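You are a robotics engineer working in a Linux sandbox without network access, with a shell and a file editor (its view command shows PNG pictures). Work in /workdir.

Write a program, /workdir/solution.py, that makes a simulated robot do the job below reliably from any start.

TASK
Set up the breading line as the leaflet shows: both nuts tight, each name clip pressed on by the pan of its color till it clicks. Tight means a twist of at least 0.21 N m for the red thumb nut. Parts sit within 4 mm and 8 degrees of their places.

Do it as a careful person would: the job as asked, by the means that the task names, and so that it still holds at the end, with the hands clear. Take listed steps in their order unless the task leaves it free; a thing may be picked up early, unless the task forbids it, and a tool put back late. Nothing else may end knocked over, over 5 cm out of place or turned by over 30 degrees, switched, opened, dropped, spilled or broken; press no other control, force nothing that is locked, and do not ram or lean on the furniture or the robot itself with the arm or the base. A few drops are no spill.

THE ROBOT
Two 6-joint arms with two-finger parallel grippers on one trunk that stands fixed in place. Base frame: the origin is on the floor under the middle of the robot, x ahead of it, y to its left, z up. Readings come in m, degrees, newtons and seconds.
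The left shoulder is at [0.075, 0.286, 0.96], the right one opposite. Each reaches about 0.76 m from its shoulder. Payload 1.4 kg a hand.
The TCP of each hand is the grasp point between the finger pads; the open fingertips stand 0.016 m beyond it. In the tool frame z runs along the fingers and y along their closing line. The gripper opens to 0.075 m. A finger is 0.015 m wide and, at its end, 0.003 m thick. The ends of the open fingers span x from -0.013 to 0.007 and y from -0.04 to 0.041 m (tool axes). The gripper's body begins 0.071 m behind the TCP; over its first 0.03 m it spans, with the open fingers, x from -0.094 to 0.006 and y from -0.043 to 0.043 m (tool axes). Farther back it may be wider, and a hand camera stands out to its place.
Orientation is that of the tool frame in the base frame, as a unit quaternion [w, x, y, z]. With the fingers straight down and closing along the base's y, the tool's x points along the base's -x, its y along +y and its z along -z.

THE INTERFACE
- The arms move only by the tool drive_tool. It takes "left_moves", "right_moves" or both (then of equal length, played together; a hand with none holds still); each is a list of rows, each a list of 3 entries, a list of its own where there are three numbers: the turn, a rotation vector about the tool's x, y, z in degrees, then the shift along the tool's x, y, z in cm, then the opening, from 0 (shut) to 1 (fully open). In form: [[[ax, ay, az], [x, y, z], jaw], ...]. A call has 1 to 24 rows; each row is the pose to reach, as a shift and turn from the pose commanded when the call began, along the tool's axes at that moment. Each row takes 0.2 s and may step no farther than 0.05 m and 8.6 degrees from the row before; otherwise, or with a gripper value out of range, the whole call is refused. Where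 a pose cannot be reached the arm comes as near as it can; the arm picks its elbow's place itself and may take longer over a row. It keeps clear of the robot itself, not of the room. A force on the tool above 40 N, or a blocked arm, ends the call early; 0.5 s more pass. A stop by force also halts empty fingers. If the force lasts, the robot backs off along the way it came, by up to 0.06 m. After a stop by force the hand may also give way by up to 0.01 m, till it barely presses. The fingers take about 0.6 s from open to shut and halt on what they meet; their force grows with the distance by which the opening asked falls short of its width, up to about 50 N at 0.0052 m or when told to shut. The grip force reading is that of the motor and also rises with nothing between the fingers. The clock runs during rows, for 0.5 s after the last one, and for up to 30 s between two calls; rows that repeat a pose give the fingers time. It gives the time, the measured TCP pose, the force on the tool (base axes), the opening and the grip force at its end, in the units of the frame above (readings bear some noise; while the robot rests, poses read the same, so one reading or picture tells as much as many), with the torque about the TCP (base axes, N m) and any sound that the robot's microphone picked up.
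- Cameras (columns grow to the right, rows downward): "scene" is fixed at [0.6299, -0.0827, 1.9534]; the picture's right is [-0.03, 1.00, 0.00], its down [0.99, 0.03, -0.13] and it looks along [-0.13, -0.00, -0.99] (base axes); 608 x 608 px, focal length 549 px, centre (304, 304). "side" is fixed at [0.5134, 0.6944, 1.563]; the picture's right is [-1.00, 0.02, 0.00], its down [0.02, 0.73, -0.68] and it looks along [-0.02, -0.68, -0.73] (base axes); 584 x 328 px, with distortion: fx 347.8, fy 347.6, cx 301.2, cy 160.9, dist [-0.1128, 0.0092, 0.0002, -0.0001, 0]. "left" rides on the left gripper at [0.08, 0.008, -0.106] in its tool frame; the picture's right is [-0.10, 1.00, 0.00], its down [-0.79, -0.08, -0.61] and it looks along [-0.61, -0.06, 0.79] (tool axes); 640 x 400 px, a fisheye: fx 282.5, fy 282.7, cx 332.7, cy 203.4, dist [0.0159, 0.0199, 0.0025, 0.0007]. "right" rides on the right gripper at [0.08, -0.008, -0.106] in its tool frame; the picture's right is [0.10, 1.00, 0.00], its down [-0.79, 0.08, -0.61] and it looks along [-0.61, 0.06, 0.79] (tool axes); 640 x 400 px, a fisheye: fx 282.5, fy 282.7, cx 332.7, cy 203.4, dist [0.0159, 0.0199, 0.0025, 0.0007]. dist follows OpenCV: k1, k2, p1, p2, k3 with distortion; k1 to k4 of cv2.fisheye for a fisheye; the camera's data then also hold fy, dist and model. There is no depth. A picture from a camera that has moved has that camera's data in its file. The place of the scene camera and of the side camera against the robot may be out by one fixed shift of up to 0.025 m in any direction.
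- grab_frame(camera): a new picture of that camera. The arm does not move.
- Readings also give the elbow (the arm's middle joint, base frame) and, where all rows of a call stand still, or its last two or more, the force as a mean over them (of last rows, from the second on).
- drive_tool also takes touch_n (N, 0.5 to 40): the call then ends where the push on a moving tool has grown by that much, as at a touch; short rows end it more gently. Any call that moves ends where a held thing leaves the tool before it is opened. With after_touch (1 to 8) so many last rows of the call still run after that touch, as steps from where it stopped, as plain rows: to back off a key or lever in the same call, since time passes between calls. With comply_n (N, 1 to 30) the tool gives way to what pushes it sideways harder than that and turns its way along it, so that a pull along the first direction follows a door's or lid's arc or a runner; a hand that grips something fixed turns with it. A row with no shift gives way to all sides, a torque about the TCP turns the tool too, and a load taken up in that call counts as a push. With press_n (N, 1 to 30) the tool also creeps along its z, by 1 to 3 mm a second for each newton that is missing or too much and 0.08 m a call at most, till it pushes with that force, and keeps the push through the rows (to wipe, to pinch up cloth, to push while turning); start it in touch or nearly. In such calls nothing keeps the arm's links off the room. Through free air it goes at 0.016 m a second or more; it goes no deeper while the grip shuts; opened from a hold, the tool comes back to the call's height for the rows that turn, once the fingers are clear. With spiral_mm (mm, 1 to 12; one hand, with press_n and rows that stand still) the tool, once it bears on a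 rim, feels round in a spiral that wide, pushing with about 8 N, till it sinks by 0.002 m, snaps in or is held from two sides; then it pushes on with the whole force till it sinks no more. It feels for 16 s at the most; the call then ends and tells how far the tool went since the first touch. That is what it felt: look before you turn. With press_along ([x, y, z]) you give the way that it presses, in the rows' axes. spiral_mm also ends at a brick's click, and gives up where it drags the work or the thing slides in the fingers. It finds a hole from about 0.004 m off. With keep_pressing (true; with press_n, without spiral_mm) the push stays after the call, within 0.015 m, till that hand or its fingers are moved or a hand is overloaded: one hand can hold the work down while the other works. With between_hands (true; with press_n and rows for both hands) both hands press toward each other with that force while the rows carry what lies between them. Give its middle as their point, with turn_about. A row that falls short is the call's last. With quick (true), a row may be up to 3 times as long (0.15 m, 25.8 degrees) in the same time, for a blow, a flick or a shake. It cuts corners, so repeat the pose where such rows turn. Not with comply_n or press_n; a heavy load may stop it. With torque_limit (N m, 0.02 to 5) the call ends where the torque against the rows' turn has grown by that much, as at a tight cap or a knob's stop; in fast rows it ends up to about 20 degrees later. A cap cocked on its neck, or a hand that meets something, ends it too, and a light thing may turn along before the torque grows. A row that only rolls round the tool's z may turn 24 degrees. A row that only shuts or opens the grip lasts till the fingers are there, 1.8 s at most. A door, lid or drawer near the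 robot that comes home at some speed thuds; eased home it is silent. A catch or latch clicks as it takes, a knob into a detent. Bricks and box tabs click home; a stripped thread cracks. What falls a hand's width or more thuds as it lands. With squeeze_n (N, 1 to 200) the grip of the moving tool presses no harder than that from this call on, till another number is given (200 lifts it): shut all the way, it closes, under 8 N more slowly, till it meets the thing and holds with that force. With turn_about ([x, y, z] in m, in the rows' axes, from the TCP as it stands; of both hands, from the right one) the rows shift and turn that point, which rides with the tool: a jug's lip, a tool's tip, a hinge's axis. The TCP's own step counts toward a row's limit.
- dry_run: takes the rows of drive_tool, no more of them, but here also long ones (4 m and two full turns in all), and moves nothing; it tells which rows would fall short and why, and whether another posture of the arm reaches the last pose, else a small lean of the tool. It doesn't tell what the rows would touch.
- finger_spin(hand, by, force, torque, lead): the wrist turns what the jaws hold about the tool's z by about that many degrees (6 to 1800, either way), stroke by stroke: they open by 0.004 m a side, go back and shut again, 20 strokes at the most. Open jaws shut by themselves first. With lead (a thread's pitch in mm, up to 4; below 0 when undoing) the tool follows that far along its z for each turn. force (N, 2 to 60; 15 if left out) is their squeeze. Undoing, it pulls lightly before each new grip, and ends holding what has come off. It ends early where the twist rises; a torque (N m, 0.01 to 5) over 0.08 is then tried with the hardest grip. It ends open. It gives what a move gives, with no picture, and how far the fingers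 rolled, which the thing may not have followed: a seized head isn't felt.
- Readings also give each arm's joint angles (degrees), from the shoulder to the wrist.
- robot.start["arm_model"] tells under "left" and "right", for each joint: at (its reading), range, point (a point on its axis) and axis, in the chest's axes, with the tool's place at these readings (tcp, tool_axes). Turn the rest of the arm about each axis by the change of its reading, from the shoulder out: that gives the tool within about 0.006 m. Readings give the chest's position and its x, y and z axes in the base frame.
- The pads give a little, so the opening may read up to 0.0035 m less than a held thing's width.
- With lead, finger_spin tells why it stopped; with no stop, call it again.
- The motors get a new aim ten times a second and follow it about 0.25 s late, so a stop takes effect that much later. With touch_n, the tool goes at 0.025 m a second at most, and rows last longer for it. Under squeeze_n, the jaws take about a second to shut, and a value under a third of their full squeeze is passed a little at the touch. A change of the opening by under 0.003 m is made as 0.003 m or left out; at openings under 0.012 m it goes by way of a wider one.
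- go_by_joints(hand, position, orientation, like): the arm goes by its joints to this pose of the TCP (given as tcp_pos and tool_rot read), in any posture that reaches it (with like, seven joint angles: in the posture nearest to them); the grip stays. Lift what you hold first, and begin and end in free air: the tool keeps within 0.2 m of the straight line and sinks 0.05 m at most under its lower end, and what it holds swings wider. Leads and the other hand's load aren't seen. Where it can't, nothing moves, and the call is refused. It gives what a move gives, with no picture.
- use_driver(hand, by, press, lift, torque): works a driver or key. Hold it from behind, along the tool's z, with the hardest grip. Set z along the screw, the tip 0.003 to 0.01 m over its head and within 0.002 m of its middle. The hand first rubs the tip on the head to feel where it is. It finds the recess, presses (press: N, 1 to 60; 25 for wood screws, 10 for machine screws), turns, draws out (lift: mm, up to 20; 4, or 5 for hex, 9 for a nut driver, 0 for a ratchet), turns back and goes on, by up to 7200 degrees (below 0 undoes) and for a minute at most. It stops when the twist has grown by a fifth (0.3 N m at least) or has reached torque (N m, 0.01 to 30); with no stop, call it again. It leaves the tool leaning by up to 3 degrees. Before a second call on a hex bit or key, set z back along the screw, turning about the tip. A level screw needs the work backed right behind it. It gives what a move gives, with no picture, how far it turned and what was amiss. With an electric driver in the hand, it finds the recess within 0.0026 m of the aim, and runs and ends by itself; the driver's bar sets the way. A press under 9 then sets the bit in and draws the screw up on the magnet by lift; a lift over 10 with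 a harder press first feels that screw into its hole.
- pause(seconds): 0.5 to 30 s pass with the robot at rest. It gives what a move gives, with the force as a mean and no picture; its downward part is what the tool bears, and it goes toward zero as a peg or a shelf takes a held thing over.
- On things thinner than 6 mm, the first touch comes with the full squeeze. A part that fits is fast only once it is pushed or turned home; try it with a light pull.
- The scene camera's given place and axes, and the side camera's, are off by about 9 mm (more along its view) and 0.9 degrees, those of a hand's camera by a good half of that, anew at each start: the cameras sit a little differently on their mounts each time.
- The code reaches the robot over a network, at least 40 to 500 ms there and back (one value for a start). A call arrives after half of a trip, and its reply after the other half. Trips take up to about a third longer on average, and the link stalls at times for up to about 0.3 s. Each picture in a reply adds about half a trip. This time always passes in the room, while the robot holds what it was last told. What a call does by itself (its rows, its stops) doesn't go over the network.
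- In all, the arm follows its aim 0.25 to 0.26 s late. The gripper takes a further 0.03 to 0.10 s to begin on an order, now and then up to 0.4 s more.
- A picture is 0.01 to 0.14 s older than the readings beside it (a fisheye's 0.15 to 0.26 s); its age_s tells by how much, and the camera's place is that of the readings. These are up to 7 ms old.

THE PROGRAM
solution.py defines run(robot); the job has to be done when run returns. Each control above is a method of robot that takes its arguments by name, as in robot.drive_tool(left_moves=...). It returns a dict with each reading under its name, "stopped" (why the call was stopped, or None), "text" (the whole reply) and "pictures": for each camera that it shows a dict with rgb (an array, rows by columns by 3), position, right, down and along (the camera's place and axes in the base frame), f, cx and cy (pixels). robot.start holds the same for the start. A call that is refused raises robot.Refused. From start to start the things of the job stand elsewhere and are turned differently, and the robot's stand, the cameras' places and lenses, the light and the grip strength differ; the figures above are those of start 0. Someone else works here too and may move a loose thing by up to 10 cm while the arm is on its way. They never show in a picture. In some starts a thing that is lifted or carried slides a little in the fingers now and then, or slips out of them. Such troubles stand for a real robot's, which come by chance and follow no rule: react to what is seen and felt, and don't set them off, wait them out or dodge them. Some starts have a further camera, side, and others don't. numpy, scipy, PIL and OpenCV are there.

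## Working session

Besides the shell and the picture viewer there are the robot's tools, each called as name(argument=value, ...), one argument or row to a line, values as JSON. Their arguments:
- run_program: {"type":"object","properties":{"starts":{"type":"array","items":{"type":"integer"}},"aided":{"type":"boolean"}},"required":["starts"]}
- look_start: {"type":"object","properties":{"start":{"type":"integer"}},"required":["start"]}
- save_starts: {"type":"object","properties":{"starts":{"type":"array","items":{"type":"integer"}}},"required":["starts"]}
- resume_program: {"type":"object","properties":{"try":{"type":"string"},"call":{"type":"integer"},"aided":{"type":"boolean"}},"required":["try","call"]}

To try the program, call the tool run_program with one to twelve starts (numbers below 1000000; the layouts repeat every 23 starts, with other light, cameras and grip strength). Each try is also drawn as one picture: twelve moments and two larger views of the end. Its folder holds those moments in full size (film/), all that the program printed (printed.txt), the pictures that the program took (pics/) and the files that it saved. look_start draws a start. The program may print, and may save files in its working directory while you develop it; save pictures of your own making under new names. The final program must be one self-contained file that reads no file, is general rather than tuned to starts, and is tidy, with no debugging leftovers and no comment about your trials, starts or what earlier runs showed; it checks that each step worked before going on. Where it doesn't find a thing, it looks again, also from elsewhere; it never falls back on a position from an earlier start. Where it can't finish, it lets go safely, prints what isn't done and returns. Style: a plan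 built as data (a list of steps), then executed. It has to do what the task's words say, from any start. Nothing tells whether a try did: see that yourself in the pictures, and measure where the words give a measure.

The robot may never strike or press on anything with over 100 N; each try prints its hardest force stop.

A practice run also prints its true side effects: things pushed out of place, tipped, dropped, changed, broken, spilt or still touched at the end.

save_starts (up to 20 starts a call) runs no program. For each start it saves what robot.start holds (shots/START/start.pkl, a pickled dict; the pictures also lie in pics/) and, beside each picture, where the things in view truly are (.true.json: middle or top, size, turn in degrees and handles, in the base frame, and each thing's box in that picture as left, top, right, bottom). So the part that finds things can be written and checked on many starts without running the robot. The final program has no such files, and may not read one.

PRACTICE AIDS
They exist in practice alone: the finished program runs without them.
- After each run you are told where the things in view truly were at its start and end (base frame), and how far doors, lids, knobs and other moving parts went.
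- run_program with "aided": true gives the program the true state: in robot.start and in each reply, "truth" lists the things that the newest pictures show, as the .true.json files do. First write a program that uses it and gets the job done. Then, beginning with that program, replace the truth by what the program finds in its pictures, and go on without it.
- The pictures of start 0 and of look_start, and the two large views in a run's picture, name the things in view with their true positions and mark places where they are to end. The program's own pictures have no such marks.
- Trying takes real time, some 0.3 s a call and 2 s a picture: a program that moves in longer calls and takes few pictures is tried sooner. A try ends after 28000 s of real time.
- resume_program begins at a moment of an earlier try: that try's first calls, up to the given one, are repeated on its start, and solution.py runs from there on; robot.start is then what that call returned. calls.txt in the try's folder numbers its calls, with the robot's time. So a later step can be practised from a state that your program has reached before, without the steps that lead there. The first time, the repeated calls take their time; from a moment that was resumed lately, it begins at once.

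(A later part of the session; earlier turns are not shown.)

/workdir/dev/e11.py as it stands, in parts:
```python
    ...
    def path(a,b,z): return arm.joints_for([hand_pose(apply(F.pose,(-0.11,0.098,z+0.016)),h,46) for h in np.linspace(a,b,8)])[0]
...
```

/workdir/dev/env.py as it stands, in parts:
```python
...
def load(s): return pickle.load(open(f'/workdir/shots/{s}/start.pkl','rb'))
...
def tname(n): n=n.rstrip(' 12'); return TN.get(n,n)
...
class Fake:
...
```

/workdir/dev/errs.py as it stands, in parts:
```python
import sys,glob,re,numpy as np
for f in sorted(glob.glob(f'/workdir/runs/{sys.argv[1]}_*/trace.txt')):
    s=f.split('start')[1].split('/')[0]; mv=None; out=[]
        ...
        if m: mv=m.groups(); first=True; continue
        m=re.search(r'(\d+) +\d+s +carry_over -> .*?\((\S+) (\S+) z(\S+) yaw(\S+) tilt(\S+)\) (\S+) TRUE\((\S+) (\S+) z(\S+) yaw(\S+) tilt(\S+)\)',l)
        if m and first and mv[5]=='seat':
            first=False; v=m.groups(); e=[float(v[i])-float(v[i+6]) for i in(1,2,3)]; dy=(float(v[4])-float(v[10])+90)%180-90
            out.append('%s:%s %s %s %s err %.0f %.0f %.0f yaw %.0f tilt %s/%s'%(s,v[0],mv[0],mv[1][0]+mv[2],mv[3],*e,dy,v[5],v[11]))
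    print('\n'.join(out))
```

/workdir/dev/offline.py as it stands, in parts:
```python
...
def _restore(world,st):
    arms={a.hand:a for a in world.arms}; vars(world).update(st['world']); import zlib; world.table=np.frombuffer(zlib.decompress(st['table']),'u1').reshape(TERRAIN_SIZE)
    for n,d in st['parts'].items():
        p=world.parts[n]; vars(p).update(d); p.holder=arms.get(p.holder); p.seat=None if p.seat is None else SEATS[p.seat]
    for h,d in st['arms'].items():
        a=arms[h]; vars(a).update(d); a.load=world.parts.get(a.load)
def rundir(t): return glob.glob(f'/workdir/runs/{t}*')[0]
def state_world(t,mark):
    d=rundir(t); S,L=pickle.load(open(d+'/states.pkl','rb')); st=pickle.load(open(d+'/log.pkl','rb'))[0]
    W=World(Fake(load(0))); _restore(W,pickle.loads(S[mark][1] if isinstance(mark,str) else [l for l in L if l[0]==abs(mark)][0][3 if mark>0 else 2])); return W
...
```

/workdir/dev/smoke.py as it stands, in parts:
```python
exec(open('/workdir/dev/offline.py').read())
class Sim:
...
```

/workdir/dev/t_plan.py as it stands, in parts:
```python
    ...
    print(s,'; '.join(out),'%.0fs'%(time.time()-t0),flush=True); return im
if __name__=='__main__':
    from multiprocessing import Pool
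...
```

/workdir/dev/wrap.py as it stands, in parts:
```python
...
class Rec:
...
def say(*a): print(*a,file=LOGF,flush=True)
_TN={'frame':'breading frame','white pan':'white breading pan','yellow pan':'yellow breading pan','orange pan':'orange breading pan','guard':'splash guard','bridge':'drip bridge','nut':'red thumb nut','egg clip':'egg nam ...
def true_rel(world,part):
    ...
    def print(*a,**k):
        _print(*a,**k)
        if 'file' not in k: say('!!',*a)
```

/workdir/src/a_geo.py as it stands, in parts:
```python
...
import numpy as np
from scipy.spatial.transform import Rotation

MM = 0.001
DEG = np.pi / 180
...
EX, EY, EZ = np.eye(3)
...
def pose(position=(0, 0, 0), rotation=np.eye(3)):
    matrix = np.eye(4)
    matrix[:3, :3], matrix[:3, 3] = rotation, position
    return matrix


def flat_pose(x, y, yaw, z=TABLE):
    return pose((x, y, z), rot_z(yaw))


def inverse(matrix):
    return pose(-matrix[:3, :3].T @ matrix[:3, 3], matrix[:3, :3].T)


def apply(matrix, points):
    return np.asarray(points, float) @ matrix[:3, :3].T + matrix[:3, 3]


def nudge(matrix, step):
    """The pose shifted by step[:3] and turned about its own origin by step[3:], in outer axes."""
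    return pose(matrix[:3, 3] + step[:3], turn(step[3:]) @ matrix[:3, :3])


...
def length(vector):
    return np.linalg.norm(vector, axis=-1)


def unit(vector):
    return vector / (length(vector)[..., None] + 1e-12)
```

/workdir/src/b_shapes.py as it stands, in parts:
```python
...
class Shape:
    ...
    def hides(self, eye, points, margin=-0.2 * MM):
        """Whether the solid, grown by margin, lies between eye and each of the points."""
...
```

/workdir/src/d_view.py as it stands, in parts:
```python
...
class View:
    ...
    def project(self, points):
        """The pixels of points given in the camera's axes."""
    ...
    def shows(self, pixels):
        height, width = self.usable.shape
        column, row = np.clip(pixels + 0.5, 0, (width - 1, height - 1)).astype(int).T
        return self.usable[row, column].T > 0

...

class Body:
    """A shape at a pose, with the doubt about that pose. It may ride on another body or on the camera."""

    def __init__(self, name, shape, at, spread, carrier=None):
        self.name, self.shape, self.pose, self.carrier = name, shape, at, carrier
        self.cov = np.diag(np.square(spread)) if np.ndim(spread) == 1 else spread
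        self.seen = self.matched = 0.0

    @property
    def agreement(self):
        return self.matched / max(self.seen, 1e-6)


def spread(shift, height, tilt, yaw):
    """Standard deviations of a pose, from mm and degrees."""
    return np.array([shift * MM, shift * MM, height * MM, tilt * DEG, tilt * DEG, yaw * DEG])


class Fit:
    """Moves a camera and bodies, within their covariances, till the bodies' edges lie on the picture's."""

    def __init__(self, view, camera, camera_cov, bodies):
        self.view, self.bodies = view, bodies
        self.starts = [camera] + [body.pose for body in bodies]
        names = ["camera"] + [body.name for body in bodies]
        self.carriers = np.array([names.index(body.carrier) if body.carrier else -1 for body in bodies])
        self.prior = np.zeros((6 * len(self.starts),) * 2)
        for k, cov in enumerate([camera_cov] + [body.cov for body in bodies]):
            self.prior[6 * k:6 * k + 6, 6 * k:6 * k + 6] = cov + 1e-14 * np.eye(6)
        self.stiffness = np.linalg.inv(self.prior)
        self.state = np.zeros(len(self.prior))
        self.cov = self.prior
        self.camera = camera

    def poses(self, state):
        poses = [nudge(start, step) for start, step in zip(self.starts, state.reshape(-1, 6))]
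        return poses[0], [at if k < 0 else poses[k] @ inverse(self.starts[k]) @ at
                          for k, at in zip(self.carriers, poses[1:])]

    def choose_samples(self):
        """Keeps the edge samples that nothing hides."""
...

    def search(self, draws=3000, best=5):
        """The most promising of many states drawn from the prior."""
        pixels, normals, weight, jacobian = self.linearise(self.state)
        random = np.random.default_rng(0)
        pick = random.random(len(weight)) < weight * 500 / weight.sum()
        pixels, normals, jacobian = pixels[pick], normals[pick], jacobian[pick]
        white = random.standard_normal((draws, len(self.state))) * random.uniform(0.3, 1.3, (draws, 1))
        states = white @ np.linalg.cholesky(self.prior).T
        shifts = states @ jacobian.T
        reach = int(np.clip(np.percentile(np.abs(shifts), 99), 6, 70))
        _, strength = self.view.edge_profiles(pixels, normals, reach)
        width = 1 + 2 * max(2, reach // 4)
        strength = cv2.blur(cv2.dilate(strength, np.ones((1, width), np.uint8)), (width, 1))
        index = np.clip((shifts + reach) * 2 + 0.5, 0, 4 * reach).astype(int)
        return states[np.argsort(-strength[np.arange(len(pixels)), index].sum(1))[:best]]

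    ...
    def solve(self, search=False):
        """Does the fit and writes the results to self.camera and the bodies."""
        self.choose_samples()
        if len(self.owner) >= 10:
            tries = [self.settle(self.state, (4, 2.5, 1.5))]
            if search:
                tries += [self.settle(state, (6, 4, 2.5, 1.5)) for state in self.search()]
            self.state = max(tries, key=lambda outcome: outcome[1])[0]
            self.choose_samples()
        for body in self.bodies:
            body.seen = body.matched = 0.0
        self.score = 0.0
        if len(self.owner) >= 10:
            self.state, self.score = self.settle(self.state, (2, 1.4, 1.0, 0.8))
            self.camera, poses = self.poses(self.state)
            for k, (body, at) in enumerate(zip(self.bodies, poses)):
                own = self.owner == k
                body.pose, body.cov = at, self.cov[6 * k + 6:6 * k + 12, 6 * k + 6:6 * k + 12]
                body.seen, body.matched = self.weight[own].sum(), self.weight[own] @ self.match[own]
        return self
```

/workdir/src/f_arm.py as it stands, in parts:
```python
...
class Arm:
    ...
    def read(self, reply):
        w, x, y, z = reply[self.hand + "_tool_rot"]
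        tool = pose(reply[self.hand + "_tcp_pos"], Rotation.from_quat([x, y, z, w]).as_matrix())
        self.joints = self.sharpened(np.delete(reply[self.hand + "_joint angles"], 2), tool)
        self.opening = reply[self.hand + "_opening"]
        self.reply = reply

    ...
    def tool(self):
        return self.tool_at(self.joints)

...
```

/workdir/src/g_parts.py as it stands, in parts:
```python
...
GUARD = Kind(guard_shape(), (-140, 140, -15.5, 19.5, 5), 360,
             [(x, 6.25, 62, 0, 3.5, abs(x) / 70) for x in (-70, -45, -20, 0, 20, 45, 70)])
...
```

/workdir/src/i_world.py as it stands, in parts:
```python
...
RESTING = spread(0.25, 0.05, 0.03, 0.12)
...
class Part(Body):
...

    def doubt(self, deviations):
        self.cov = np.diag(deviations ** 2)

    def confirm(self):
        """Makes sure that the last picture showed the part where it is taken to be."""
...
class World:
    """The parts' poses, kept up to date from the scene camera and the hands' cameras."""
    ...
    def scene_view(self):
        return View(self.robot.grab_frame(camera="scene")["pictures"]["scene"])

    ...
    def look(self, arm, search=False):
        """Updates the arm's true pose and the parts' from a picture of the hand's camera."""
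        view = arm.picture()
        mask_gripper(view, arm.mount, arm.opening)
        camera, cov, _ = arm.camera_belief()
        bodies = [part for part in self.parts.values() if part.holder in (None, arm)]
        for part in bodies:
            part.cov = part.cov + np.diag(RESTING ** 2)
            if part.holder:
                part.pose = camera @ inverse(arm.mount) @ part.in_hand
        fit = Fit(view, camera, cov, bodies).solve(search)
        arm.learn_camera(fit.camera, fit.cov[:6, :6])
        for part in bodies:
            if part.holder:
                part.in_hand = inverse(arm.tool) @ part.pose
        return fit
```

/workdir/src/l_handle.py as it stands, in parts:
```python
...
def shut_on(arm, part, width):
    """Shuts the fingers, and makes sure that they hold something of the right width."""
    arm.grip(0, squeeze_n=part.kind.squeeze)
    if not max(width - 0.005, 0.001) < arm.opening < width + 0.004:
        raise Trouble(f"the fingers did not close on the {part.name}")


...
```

```bash
cd /workdir && python - <<'E'
p='/workdir/src/d_view.py'; s=open(p).read()
old=s[s.index("class Body:"):s.index("    def search(self")]
new='''class Body:
    """A shape at a pose, with the doubt about that pose. It may ride on another body or on the camera.
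    Rounded edges make a thing look a little smaller or larger than it is; its stretch takes that up."""

    def __init__(self, name, shape, at, spread, carrier=None):
        self.name, self.shape, self.pose, self.carrier = name, shape, at, carrier
        self.stretch, self.cov = np.zeros(3), np.zeros((9, 9))
        self.doubt(spread)
        self.seen = self.matched = 0.0

    def doubt(self, deviations):
        """Sets the doubt about the pose, from standard deviations or a covariance."""
        self.cov[:6], self.cov[:, :6] = 0, 0
        self.cov[:6, :6] = np.diag(deviations ** 2) if deviations.ndim == 1 else deviations

    @property
    def agreement(self):
        return self.matched / max(self.seen, 1e-6)


def spread(shift, height, tilt, yaw):
    """Standard deviations of a pose, from mm and degrees."""
    return np.array([shift * MM, shift * MM, height * MM, tilt * DEG, tilt * DEG, yaw * DEG])


class Fit:
    """Moves a camera and bodies, within their covariances, till the bodies' edges lie on the picture's.
    Screens are further bodies that only hide what lies behind them."""

    def __init__(self, view, camera, camera_cov, bodies, screens=()):
        self.view, self.bodies, self.screens = view, bodies, screens
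        self.starts = [camera] + [body.pose for body in bodies]
        names = ["camera"] + [body.name for body in bodies]
        self.carriers = np.array([names.index(body.carrier) if body.carrier in names else -1 for body in bodies])
        self.prior = block_diag(camera_cov, np.zeros((3, 3)), *[body.cov for body in bodies])
        self.prior += 1e-14 * np.eye(len(self.prior))
        self.stiffness = np.linalg.inv(self.prior)
        self.state = np.zeros(len(self.prior))
        self.cov = self.prior
        self.camera = camera

    def poses(self, state):
        poses = [nudge(start, step[:6]) for start, step in zip(self.starts, state.reshape(-1, 9))]
        return poses[0], [at if k < 0 else poses[k] @ inverse(self.starts[k]) @ at
                          for k, at in zip(self.carriers, poses[1:])]

    def choose_samples(self):
        """Keeps the edge samples that nothing hides."""
        camera, poses = self.poses(self.state)
        eye, into_camera = camera[:3, 3], inverse(camera)
        edges = [body.shape.edges(apply(inverse(at), eye)) for body, at in zip(self.bodies, poses)]
        owner = np.concatenate([np.full(len(points), k) for k, (points, _) in enumerate(edges)])
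        world = np.vstack([apply(at, points) for at, (points, _) in zip(poses, edges)])
        keep = np.flatnonzero(self.view.shows(self.view.project(apply(into_camera, world))))
        for body, at in [*zip(self.bodies, poses), *((body, body.pose) for body in self.screens)]:
            keep = keep[~body.shape.hides(apply(inverse(at), eye), apply(inverse(at), world[keep]))]
        self.owner = owner[keep]
        self.points = np.vstack([points for points, _ in edges])[keep]
        self.steps = np.vstack([steps for _, steps in edges])[keep]

    def linearise(self, state):
        """The samples' pixels, normals and weights, and how the state moves them along the normals."""
        camera, poses = self.poses(state)
        at = np.array(poses)[self.owner]
        stretches = state.reshape(-1, 9)[1:, 6:] + [body.stretch for body in self.bodies]
        arm = np.einsum("nij,nj->ni", at[:, :3, :3], self.points * (1 + stretches[self.owner]))
        sight = arm + at[:, :3, 3] - camera[:3, 3]
        pixels = self.view.project(sight @ camera[:3, :3])
        slopes = np.stack([self.view.project((sight + 1e-5 * axis) @ camera[:3, :3]) - pixels
                           for axis in np.eye(3)], -1) / 1e-5
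        along = np.einsum("nij,njk,nk->ni", slopes, at[:, :3, :3], self.steps)
        normals = unit(along[:, ::-1] * (1, -1))
        push = np.einsum("ni,nij->nj", normals, slopes)
        swell = np.einsum("ni,nij->nj", push, at[:, :3, :3]) * self.points
        jacobian = np.zeros((len(pixels), len(poses) + 1, 9))
        jacobian[np.arange(len(pixels)), self.owner + 1] = np.c_[push, np.cross(arm, push), swell]
        jacobian[:, 0, :6] = -np.c_[push, np.cross(sight, push)]
        for k in set(self.carriers) - {-1}:
            riding = self.carriers[self.owner] == k
            lever = sight[riding] + camera[:3, 3] - [camera, *poses][k][:3, 3]
            jacobian[riding, k, :6] += np.c_[push[riding], np.cross(lever, push[riding])]
        return pixels, normals, np.minimum(length(along) / 5, 1.0), jacobian.reshape(len(pixels), -1)

'''
s=s.replace(old,new)
s=s.replace("""                own = self.owner == k
                body.pose, body.cov = at, self.cov[6 * k + 6:6 * k + 12, 6 * k + 6:6 * k + 12]
""","""                own, block = self.owner == k, slice(9 * k + 9, 9 * k + 18)
                body.pose, body.cov = at, self.cov[block, block].copy()
                body.stretch = body.stretch + self.state[block][6:]
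""")
open(p,'w').write(s)
p='/workdir/src/a_geo.py'; s=open(p).read()
s=s.replace("from scipy.spatial","from scipy.linalg import block_diag\nfrom scipy.spatial")
open(p,'w').write(s)
p='/workdir/src/i_world.py'; s=open(p).read()
s=s.replace('''    def doubt(self, deviations):
        self.cov = np.diag(deviations ** 2)

''','').replace("part.cov = part.cov + np.diag(RESTING ** 2)","part.cov[:6, :6] += np.diag(RESTING ** 2)")
open(p,'w').write(s)
E
cat > dev/replay.py <<'E'
exec(open('/workdir/dev/offline.py').read())
import re
def segments(run):
    for d in sorted(glob.glob(f'/workdir/runs/{run}_*')):
        mv=None
        for l in open(d+'/trace.txt'):
            m=re.search(r'(\d+) +\d+s move (.*) (left|right) p(-?\d+) h(\d+) t(-?\d+) cost \S+ (\w+)',l)
            if m: mv=m.groups(); continue
            m=re.search(r'(\d+) +\d+s +carry_over',l)
            if m and mv: yield os.path.basename(d),int(mv[0]),int(m.group(1)),mv; mv=None
CACHE={}
def data(name):
    if name not in CACHE:
        CACHE.clear(); d='/workdir/runs/'+name; S,L=pickle.load(open(d+'/states.pkl','rb')); log=[l for l in pickle.load(open(d+'/log.pkl','rb'))[1] if l[0]!='note']
        CACHE[name]=L,log
    return CACHE[name]
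def fix(W):
    for p in W.parts.values():
        if p.cov.shape==(6,6): p.cov=block_diag(p.cov,np.zeros((3,3))); p.stretch=np.zeros(3)
def true_local(things,part,W):
    things=things['things'] if isinstance(things,dict) else things
    c=[o for o in things if o['name']==tname(part.name)]; f=[o for o in things if o['name']=='breading frame']
    if not c or not f: return None
    o=min(c,key=lambda o:length(np.array(o['centre'][:2])-part.pose[:2,3])); f=f[0]
    return apply(inverse(flat_pose(*f['centre'][:2],f['yaw'])@pose((-0.0275,-0.0015,0))),o['centre'])
def replay(seg,variant):
    name,n0,n1,mv=seg; L,log=data(name); looks=[l for l in L if n0<l[0]<=n1]
    W=World(Fake(load(0))); _restore(W,pickle.loads(looks[0][2])); fix(W); part=W.parts[mv[1]]; arm=W.arms[mv[2]=='right']; k=0
    variant('start',W,arm,part); first=True
    for n,hand,before,after in looks:
        st=pickle.loads(before); a=st['arms'][hand]; search=first; first=False
        if st['parts'][part.name]['holder'] and not part.holder:
            arm.read([d for nm,kw,d in log[n0:n] if 'squeeze_n' in kw][-1]); arm.load=part; part.holder=arm; part.carrier='camera'
            part.in_hand=inverse(arm.tool)@part.pose if mv[5]=='0' else st['parts'][part.name]['in_hand']
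            variant('pick',W,arm,part); search=True; k=1
        elif k==1: variant('carry',W,arm,part); search=True; k=2
        arm.joints,arm.opening=a['joints'],a['opening']; r=log[n-1][2]; pic=dict(r['pictures'][hand]); pic['rgb']=cv2.imdecode(pic['rgb'],1)
        W.robot.next=dict(pictures={hand:pic}); fit=W.look(arm,search)
    t=true_local(r['truth'],part,W)
    if t is None: return None
    e=apply(W.frame.pose,t)-apply(part.pose,part.shape.bounds.mean(0)*(part.kind is GUARD,part.kind is GUARD,0)+(0,0,part.shape.bounds[1,2]/2)); h=np.cross(arm.tool[:3,1],EZ); h=unit(h)
    return np.array([-e@h,-e@np.cross(EZ,h),-e[2]])/MM,part.agreement,part.stretch
def var(stretch,keep,tight):
    def f(ev,W,arm,part):
        if ev=='start':
            for p in W.parts.values():
                if p is not W.frame: p.cov[6:,6:]=np.diag((stretch*MM/np.abs(p.shape.bounds).max(0))**2)
        elif ev=='pick': part.doubt(spread(2,1.5,2,3) if not tight else spread(tight,tight,2,2))
        elif ev=='carry' and not tight: part.doubt(spread(2,2,3,3))
    return f
V=dict(A=var(0,0,0),B=var(0,0,.5),C=var(.35,1,0),D=var(.35,1,.5),E=var(.7,1,.5))
def job(seg):
    R=[replay(seg,v) for v in V.values()]
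    if R[0] is not None: return '%s:%d %s %sp%s '%(seg[0][9:],seg[1],seg[3][1],seg[3][2][0],seg[3][3])+' | '.join('%.0f %.0f %.0f'%tuple(r[0]) for r in R)+'  '+str((R[-1][2]*100).round(1))
if __name__=='__main__':
    from multiprocessing import Pool
    segs=[s for s in segments(sys.argv[1]) if re.search(sys.argv[2],s[3][1]) and s[3][6]=='seat']
    print('\n'.join(sorted([r for r in Pool(2).map(job,segs) if r],key=lambda r:r.split(' ',1)[1])))
E
export OMP_NUM_THREADS=1 OPENBLAS_NUM_THREADS=1; time python dev/replay.py 029 'nut|clip|cup'
```

```text
0:360 crumbs clip rp0 1 1 -3 | 1 1 -2 | 2 1 -3 | 1 1 -2 | 1 1 -2  [ 0.1  0.1 -2.5]
7:554 crumbs clip rp20 1 1 -0 | 1 1 -0 | 0 1 0 | 1 1 -0 | 1 1 -0  [ 0.6  1.1 -1.5]
10:602 crumbs clip rp41 3 4 -0 | 3 4 -1 | 1 5 -0 | 1 5 0 | 0 5 0  [ 0.2  2.9 -4.7]
10:564 crumbs clip rp46 6 4 -1 | 3 5 -1 | 2 5 -0 | 1 5 -0 | 1 5 -0  [-0.5  7.1 -4.4]
14:552 cup rp20 1 0 2 | 0 0 2 | 2 1 1 | 2 1 1 | 2 1 1  [2.7 1.4 0.8]
22:580 cup rp28 2 1 -1 | 3 1 -1 | 4 1 -2 | 3 1 -1 | 3 1 -0  [-0.3  1.  -0.6]
7:598 cup rp41 2 1 -1 | 1 1 -1 | 3 1 -1 | 3 1 -1 | 3 0 -1  [ 2.4  2.1 -0. ]
0:553 cup rp41 3 1 -1 | 3 1 -1 | 3 1 -1 | 1 1 -1 | 1 1 -1  [-3.   1.   0.8]
17:435 cup rp50 -0 0 1 | 0 0 1 | 1 0 1 | 2 0 1 | 2 0 0  [1.9 1.9 0.5]
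7:512 egg clip lp28 3 1 -1 | 1 0 -1 | 1 0 -0 | 2 0 -0 | 2 0 -0  [ 1.3  4.1 -4.1]
0:397 egg clip rp10 0 -1 -1 | 0 -1 -1 | 0 -1 -1 | 0 -1 -1 | 0 -1 0  [ 0.1  1.1 -3.4]
22:252 nut 1 lp46 5 3 -0 | 5 3 -0 | 3 -1 -0 | 4 3 -0 | 3 -1 -0  [-1.9  0.1  0.1]
10:121 nut 1 rp28 2 2 -0 | 0 2 1 | 1 2 0 | -0 2 1 | -0 2 1  [ 1.  -1.1 -2.2]
0:129 nut 1 rp46 3 2 -0 | 2 2 -0 | 4 2 -0 | 2 2 -0 | 2 2 -0  [-1.2  0.5 -0.2]
7:52 nut 2 lp50 3 -1 0 | 2 -1 0 | 2 -1 0 | 1 -1 1 | 2 -2 0  [ 2.4 -1.7 -1.1]
7:138 nut 2 lp50 6 0 -1 | 5 0 -1 | 6 0 -1 | 4 0 -0 | 4 0 -0  [ 1.9 -2.1 -1.1]
17:139 nut 2 lp50 9 -2 -1 | 2 -1 1 | 7 -1 -1 | 1 -1 1 | 1 -1 1  [-2.3  1.9 -1.7]
10:98 nut 2 rp28 3 0 -1 | 2 0 -0 | 2 0 0 | 1 0 0 | 1 0 0  [ 2.7 -0.6 -2.1]
14:482 starch clip lp0 1 0 1 | 1 0 1 | 2 0 0 | 1 -0 0 | 1 0 1  [ 0.2  1.4 -2. ]
14:406 starch clip lp0 2 -0 0 | 0 -0 3 | 2 -0 -0 | 1 -0 2 | 1 0 3  [ 1.1  0.8 -6.5]
7:476 starch clip lp20 1 0 1 | 1 0 1 | 2 -0 -0 | 2 -0 -0 | 3 -0 -1  [2.3 2.3 0.6]
0:471 starch clip rp28 -1 1 0 | 1 1 -1 | 1 1 -0 | 1 1 -0 | 1 1 -1  [ 0.6  1.6 -3.8]
real	2m7.165s
user	3m48.609s
sys	0m0.642s
```

```bash
cd /workdir; ls; wc -l src/*.py dev/*.py; cat src/a_geo.py src/b_shapes.py
```

```text
cams.pkl
crop.py
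dev
fits6.pkl
leaf.pkl
mo.py
mont.py
pics
rect.py
runs
shots
solution.py
src
start0
t.py
v
    91 src/a_geo.py
    98 src/b_shapes.py
    54 src/c_kin.py
   207 src/d_view.py
    49 src/e_gripper.py
   223 src/f_arm.py
   117 src/g_parts.py
    99 src/h_find.py
   124 src/i_world.py
    56 src/j_terrain.py
   209 src/k_choose.py
   242 src/l_handle.py
   130 src/m_plan.py
    11 dev/_s.py
    15 dev/cam.py
    17 dev/close.py
    46 dev/dims.py
    45 dev/dims2.py
    21 dev/dims3.py
    22 dev/e1.py
    19 dev/e10.py
    17 dev/e11.py
     9 dev/e12.py
    17 dev/e13.py
    10 dev/e2.py
    18 dev/e3.py
    31 dev/e4.py
    12 dev/e5.py
    26 dev/e6.py
    20 dev/e7.py
    27 dev/e8.py
    23 dev/e9.py
    57 dev/env.py
    11 dev/errs.py
    69 dev/fingerfit.py
    13 dev/fits.py
     8 dev/full.py
    10 dev/fv.py
    10 dev/jl.py
    18 dev/kin.py
    19 dev/layouts.py
     9 dev/mk.py
    44 dev/models.py
    25 dev/offline.py
    14 dev/plot.py
    58 dev/replay.py
     3 dev/short.py
    33 dev/smoke.py
    15 dev/t_find.py
    22 dev/t_look.py
    44 dev/t_plan.py
   119 dev/wrap.py
    39 dev/xlib.py
  2745 total
"""Sets up the breading line as its leaflet shows, with two soft arms and their cameras."""
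import collections
import functools
import itertools

import cv2
import numpy as np
from scipy.linalg import block_diag
from scipy.spatial.transform import Rotation

MM = 0.001
DEG = np.pi / 180
TABLE = 0.74
EX, EY, EZ = np.eye(3)


# ---------------------------------------------------------------- geometry

def turn(vector):
    """The rotation matrix of a rotation vector in radians."""
    return cv2.Rodrigues(np.asarray(vector, float))[0]


def turn_vector(matrix):
    return Rotation.from_matrix(matrix).as_rotvec()


def rot_x(degrees):
    return turn(EX * degrees * DEG)


def rot_y(degrees):
    return turn(EY * degrees * DEG)


def rot_z(degrees):
    return turn(EZ * degrees * DEG)


def pose(position=(0, 0, 0), rotation=np.eye(3)):
    matrix = np.eye(4)
    matrix[:3, :3], matrix[:3, 3] = rotation, position
    return matrix


def flat_pose(x, y, yaw, z=TABLE):
    return pose((x, y, z), rot_z(yaw))


def inverse(matrix):
    return pose(-matrix[:3, :3].T @ matrix[:3, 3], matrix[:3, :3].T)


def apply(matrix, points):
    return np.asarray(points, float) @ matrix[:3, :3].T + matrix[:3, 3]


def nudge(matrix, step):
    """The pose shifted by step[:3] and turned about its own origin by step[3:], in outer axes."""
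    return pose(matrix[:3, 3] + step[:3], turn(step[3:]) @ matrix[:3, :3])


def raised(matrix, height):
    return pose(matrix[:3, 3] + EZ * height, matrix[:3, :3])


def gap(target, start):
    """The step that nudges start onto target."""
    return np.r_[target[:3, 3] - start[:3, 3], turn_vector(target[:3, :3] @ start[:3, :3].T)]


def yaw_of(matrix):
    return np.arctan2(matrix[1, 0], matrix[0, 0]) / DEG


def tilt_of(matrix):
    return np.arccos(np.clip(matrix[2, 2], -1, 1)) / DEG


def wrap(degrees, period=360):
    return (degrees + period / 2) % period - period / 2


def length(vector):
    return np.linalg.norm(vector, axis=-1)


def unit(vector):
    return vector / (length(vector)[..., None] + 1e-12)


# ---------------------------------------------------------------- shapes of the parts

def ring(x, y, z, radius, count=32):
    angle = np.linspace(0, 2 * np.pi, count + 1)
    return np.c_[x + radius * np.cos(angle), y + radius * np.sin(angle), np.full(count + 1, z)]


def rounded(half_x, half_y, z, radius):
    """The four straight sides of a rectangle with rounded corners."""
    sides = [[(s * half_x, radius - half_y, z), (s * half_x, half_y - radius, z)] for s in (-1, 1)]
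    return sides + [[(radius - half_x, s * half_y, z), (half_x - radius, s * half_y, z)] for s in (-1, 1)]


class Shape:
    """A rigid thing, given in mm: boxes (x0, x1, y0, y1, z0, z1) whose edges show, upright posts
    (x, y, radius, z0, z1), further lines, and blocks that only hide what lies behind them."""

    def __init__(self, boxes=(), posts=(), lines=(), blocks=(), spacing=2.0):
        self.posts = np.reshape(posts, (-1, 5)) * MM
        solids = np.reshape(list(boxes) + list(blocks), (-1, 3, 2)) * MM
        self.low, self.high = solids[:, :, 0], solids[:, :, 1]
        self.spacing = spacing * MM
        edges = [self._box_edges(box) for box in solids[:len(boxes)]]
        rims = [ring(x, y, z, radius) for x, y, radius, *ends in posts for z in ends]
        for line in list(lines) + rims:
            line = np.array(line) * MM
            edges += [self._samples(a, b) for a, b in zip(line, line[1:])]
        self.points = np.vstack([points for points, _ in edges])
        self.steps = np.vstack([steps for _, steps in edges])
        self.bounds = np.array([self.points.min(0), self.points.max(0)])

    def _samples(self, start, end):
        count = max(1, round(float(length(end - start)) / self.spacing))
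        step = (end - start) / count
        return start + np.outer(np.arange(count) + 0.5, step), np.tile(step, (count, 1))

    def _box_edges(self, box):
        """Samples of a box's edges, without those that lie flush with or inside other boxes."""
        points, steps = [], []
        for axis, side_a, side_b in itertools.product(range(3), (0, 1), (0, 1)):
            a, b = (axis + 1) % 3, (axis + 2) % 3
            ends = np.zeros((2, 3))
            ends[:, axis], ends[:, a], ends[:, b] = box[axis], box[a, side_a], box[b, side_b]
            along, step = self._samples(*ends)
            filled = sum(self.distance(along + 1e-4 * (i * np.eye(3)[a] + j * np.eye(3)[b])) < 0
                         for i in (-1, 1) for j in (-1, 1))
            points.append(along[filled == 1])
            steps.append(step[filled == 1])
        return np.vstack(points), np.vstack(steps)

    def distance(self, points):
        """The distance of points from the solid, below zero inside it."""
        points = points[:, None]
        beyond = np.maximum(self.low - points, points - self.high)
        x, y, radius, bottom, top = self.posts.T
        radial = np.hypot(points[..., 0] - x, points[..., 1] - y) - radius
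        axial = np.maximum(bottom - points[..., 2], points[..., 2] - top)
        parts = [length(np.maximum(b, 0)) + np.minimum(b.max(-1), 0)
                 for b in (beyond, np.stack([radial, axial], -1))]
        return np.hstack(parts).min(1)

    def edges(self, eye):
        """Edge samples and their steps, with the outlines of the posts as seen from eye."""
        points, steps = [self.points], [self.steps]
        for x, y, radius, bottom, top in self.posts:
            toward = eye[:2] - (x, y)
            spread = np.arccos(min(1.0, radius / length(toward)))
            for angle in np.arctan2(toward[1], toward[0]) + np.array([-spread, spread]):
                foot = np.array([x + radius * np.cos(angle), y + radius * np.sin(angle), bottom])
                along, step = self._samples(foot, foot + EZ * (top - bottom))
                points.append(along)
                steps.append(step)
        return np.vstack(points), np.vstack(steps)

    def hides(self, eye, points, margin=-0.2 * MM):
        """Whether the solid, grown by margin, lies between eye and each of the points."""
        rays = points - eye
        rays[np.abs(rays) < 1e-9] = 1e-9
        hidden = np.zeros(len(points), bool)
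        near = np.flatnonzero(crosses(eye, rays, self.bounds[:1] - 0.01, self.bounds[1:] + 0.01)[:, 0])
        rays = rays[near]
        hit = crosses(eye, rays, self.low - margin, self.high + margin).any(1)
        for x, y, radius, bottom, top in self.posts:
            spans = np.clip((np.array([[bottom - margin], [top + margin]]) - eye[2]) / rays[:, 2], 0, 1)
            first, last = spans.min(0), spans.max(0)
            offset = eye[:2] - (x, y)
            closest = np.clip(-(rays[:, :2] @ offset) / (rays[:, :2] ** 2).sum(1), first, last)
            hit |= (last > first) & (length(offset + closest[:, None] * rays[:, :2]) < radius + margin)
        hidden[near] = hit
        return hidden


def crosses(eye, rays, low, high):
    """For each ray from eye and each box, whether the ray enters the box before its own end."""
    a, b = (low - eye) / rays[:, None], (high - eye) / rays[:, None]
    return np.maximum(np.minimum(a, b).max(-1), 0) < np.minimum(np.maximum(a, b).min(-1), 1)
```

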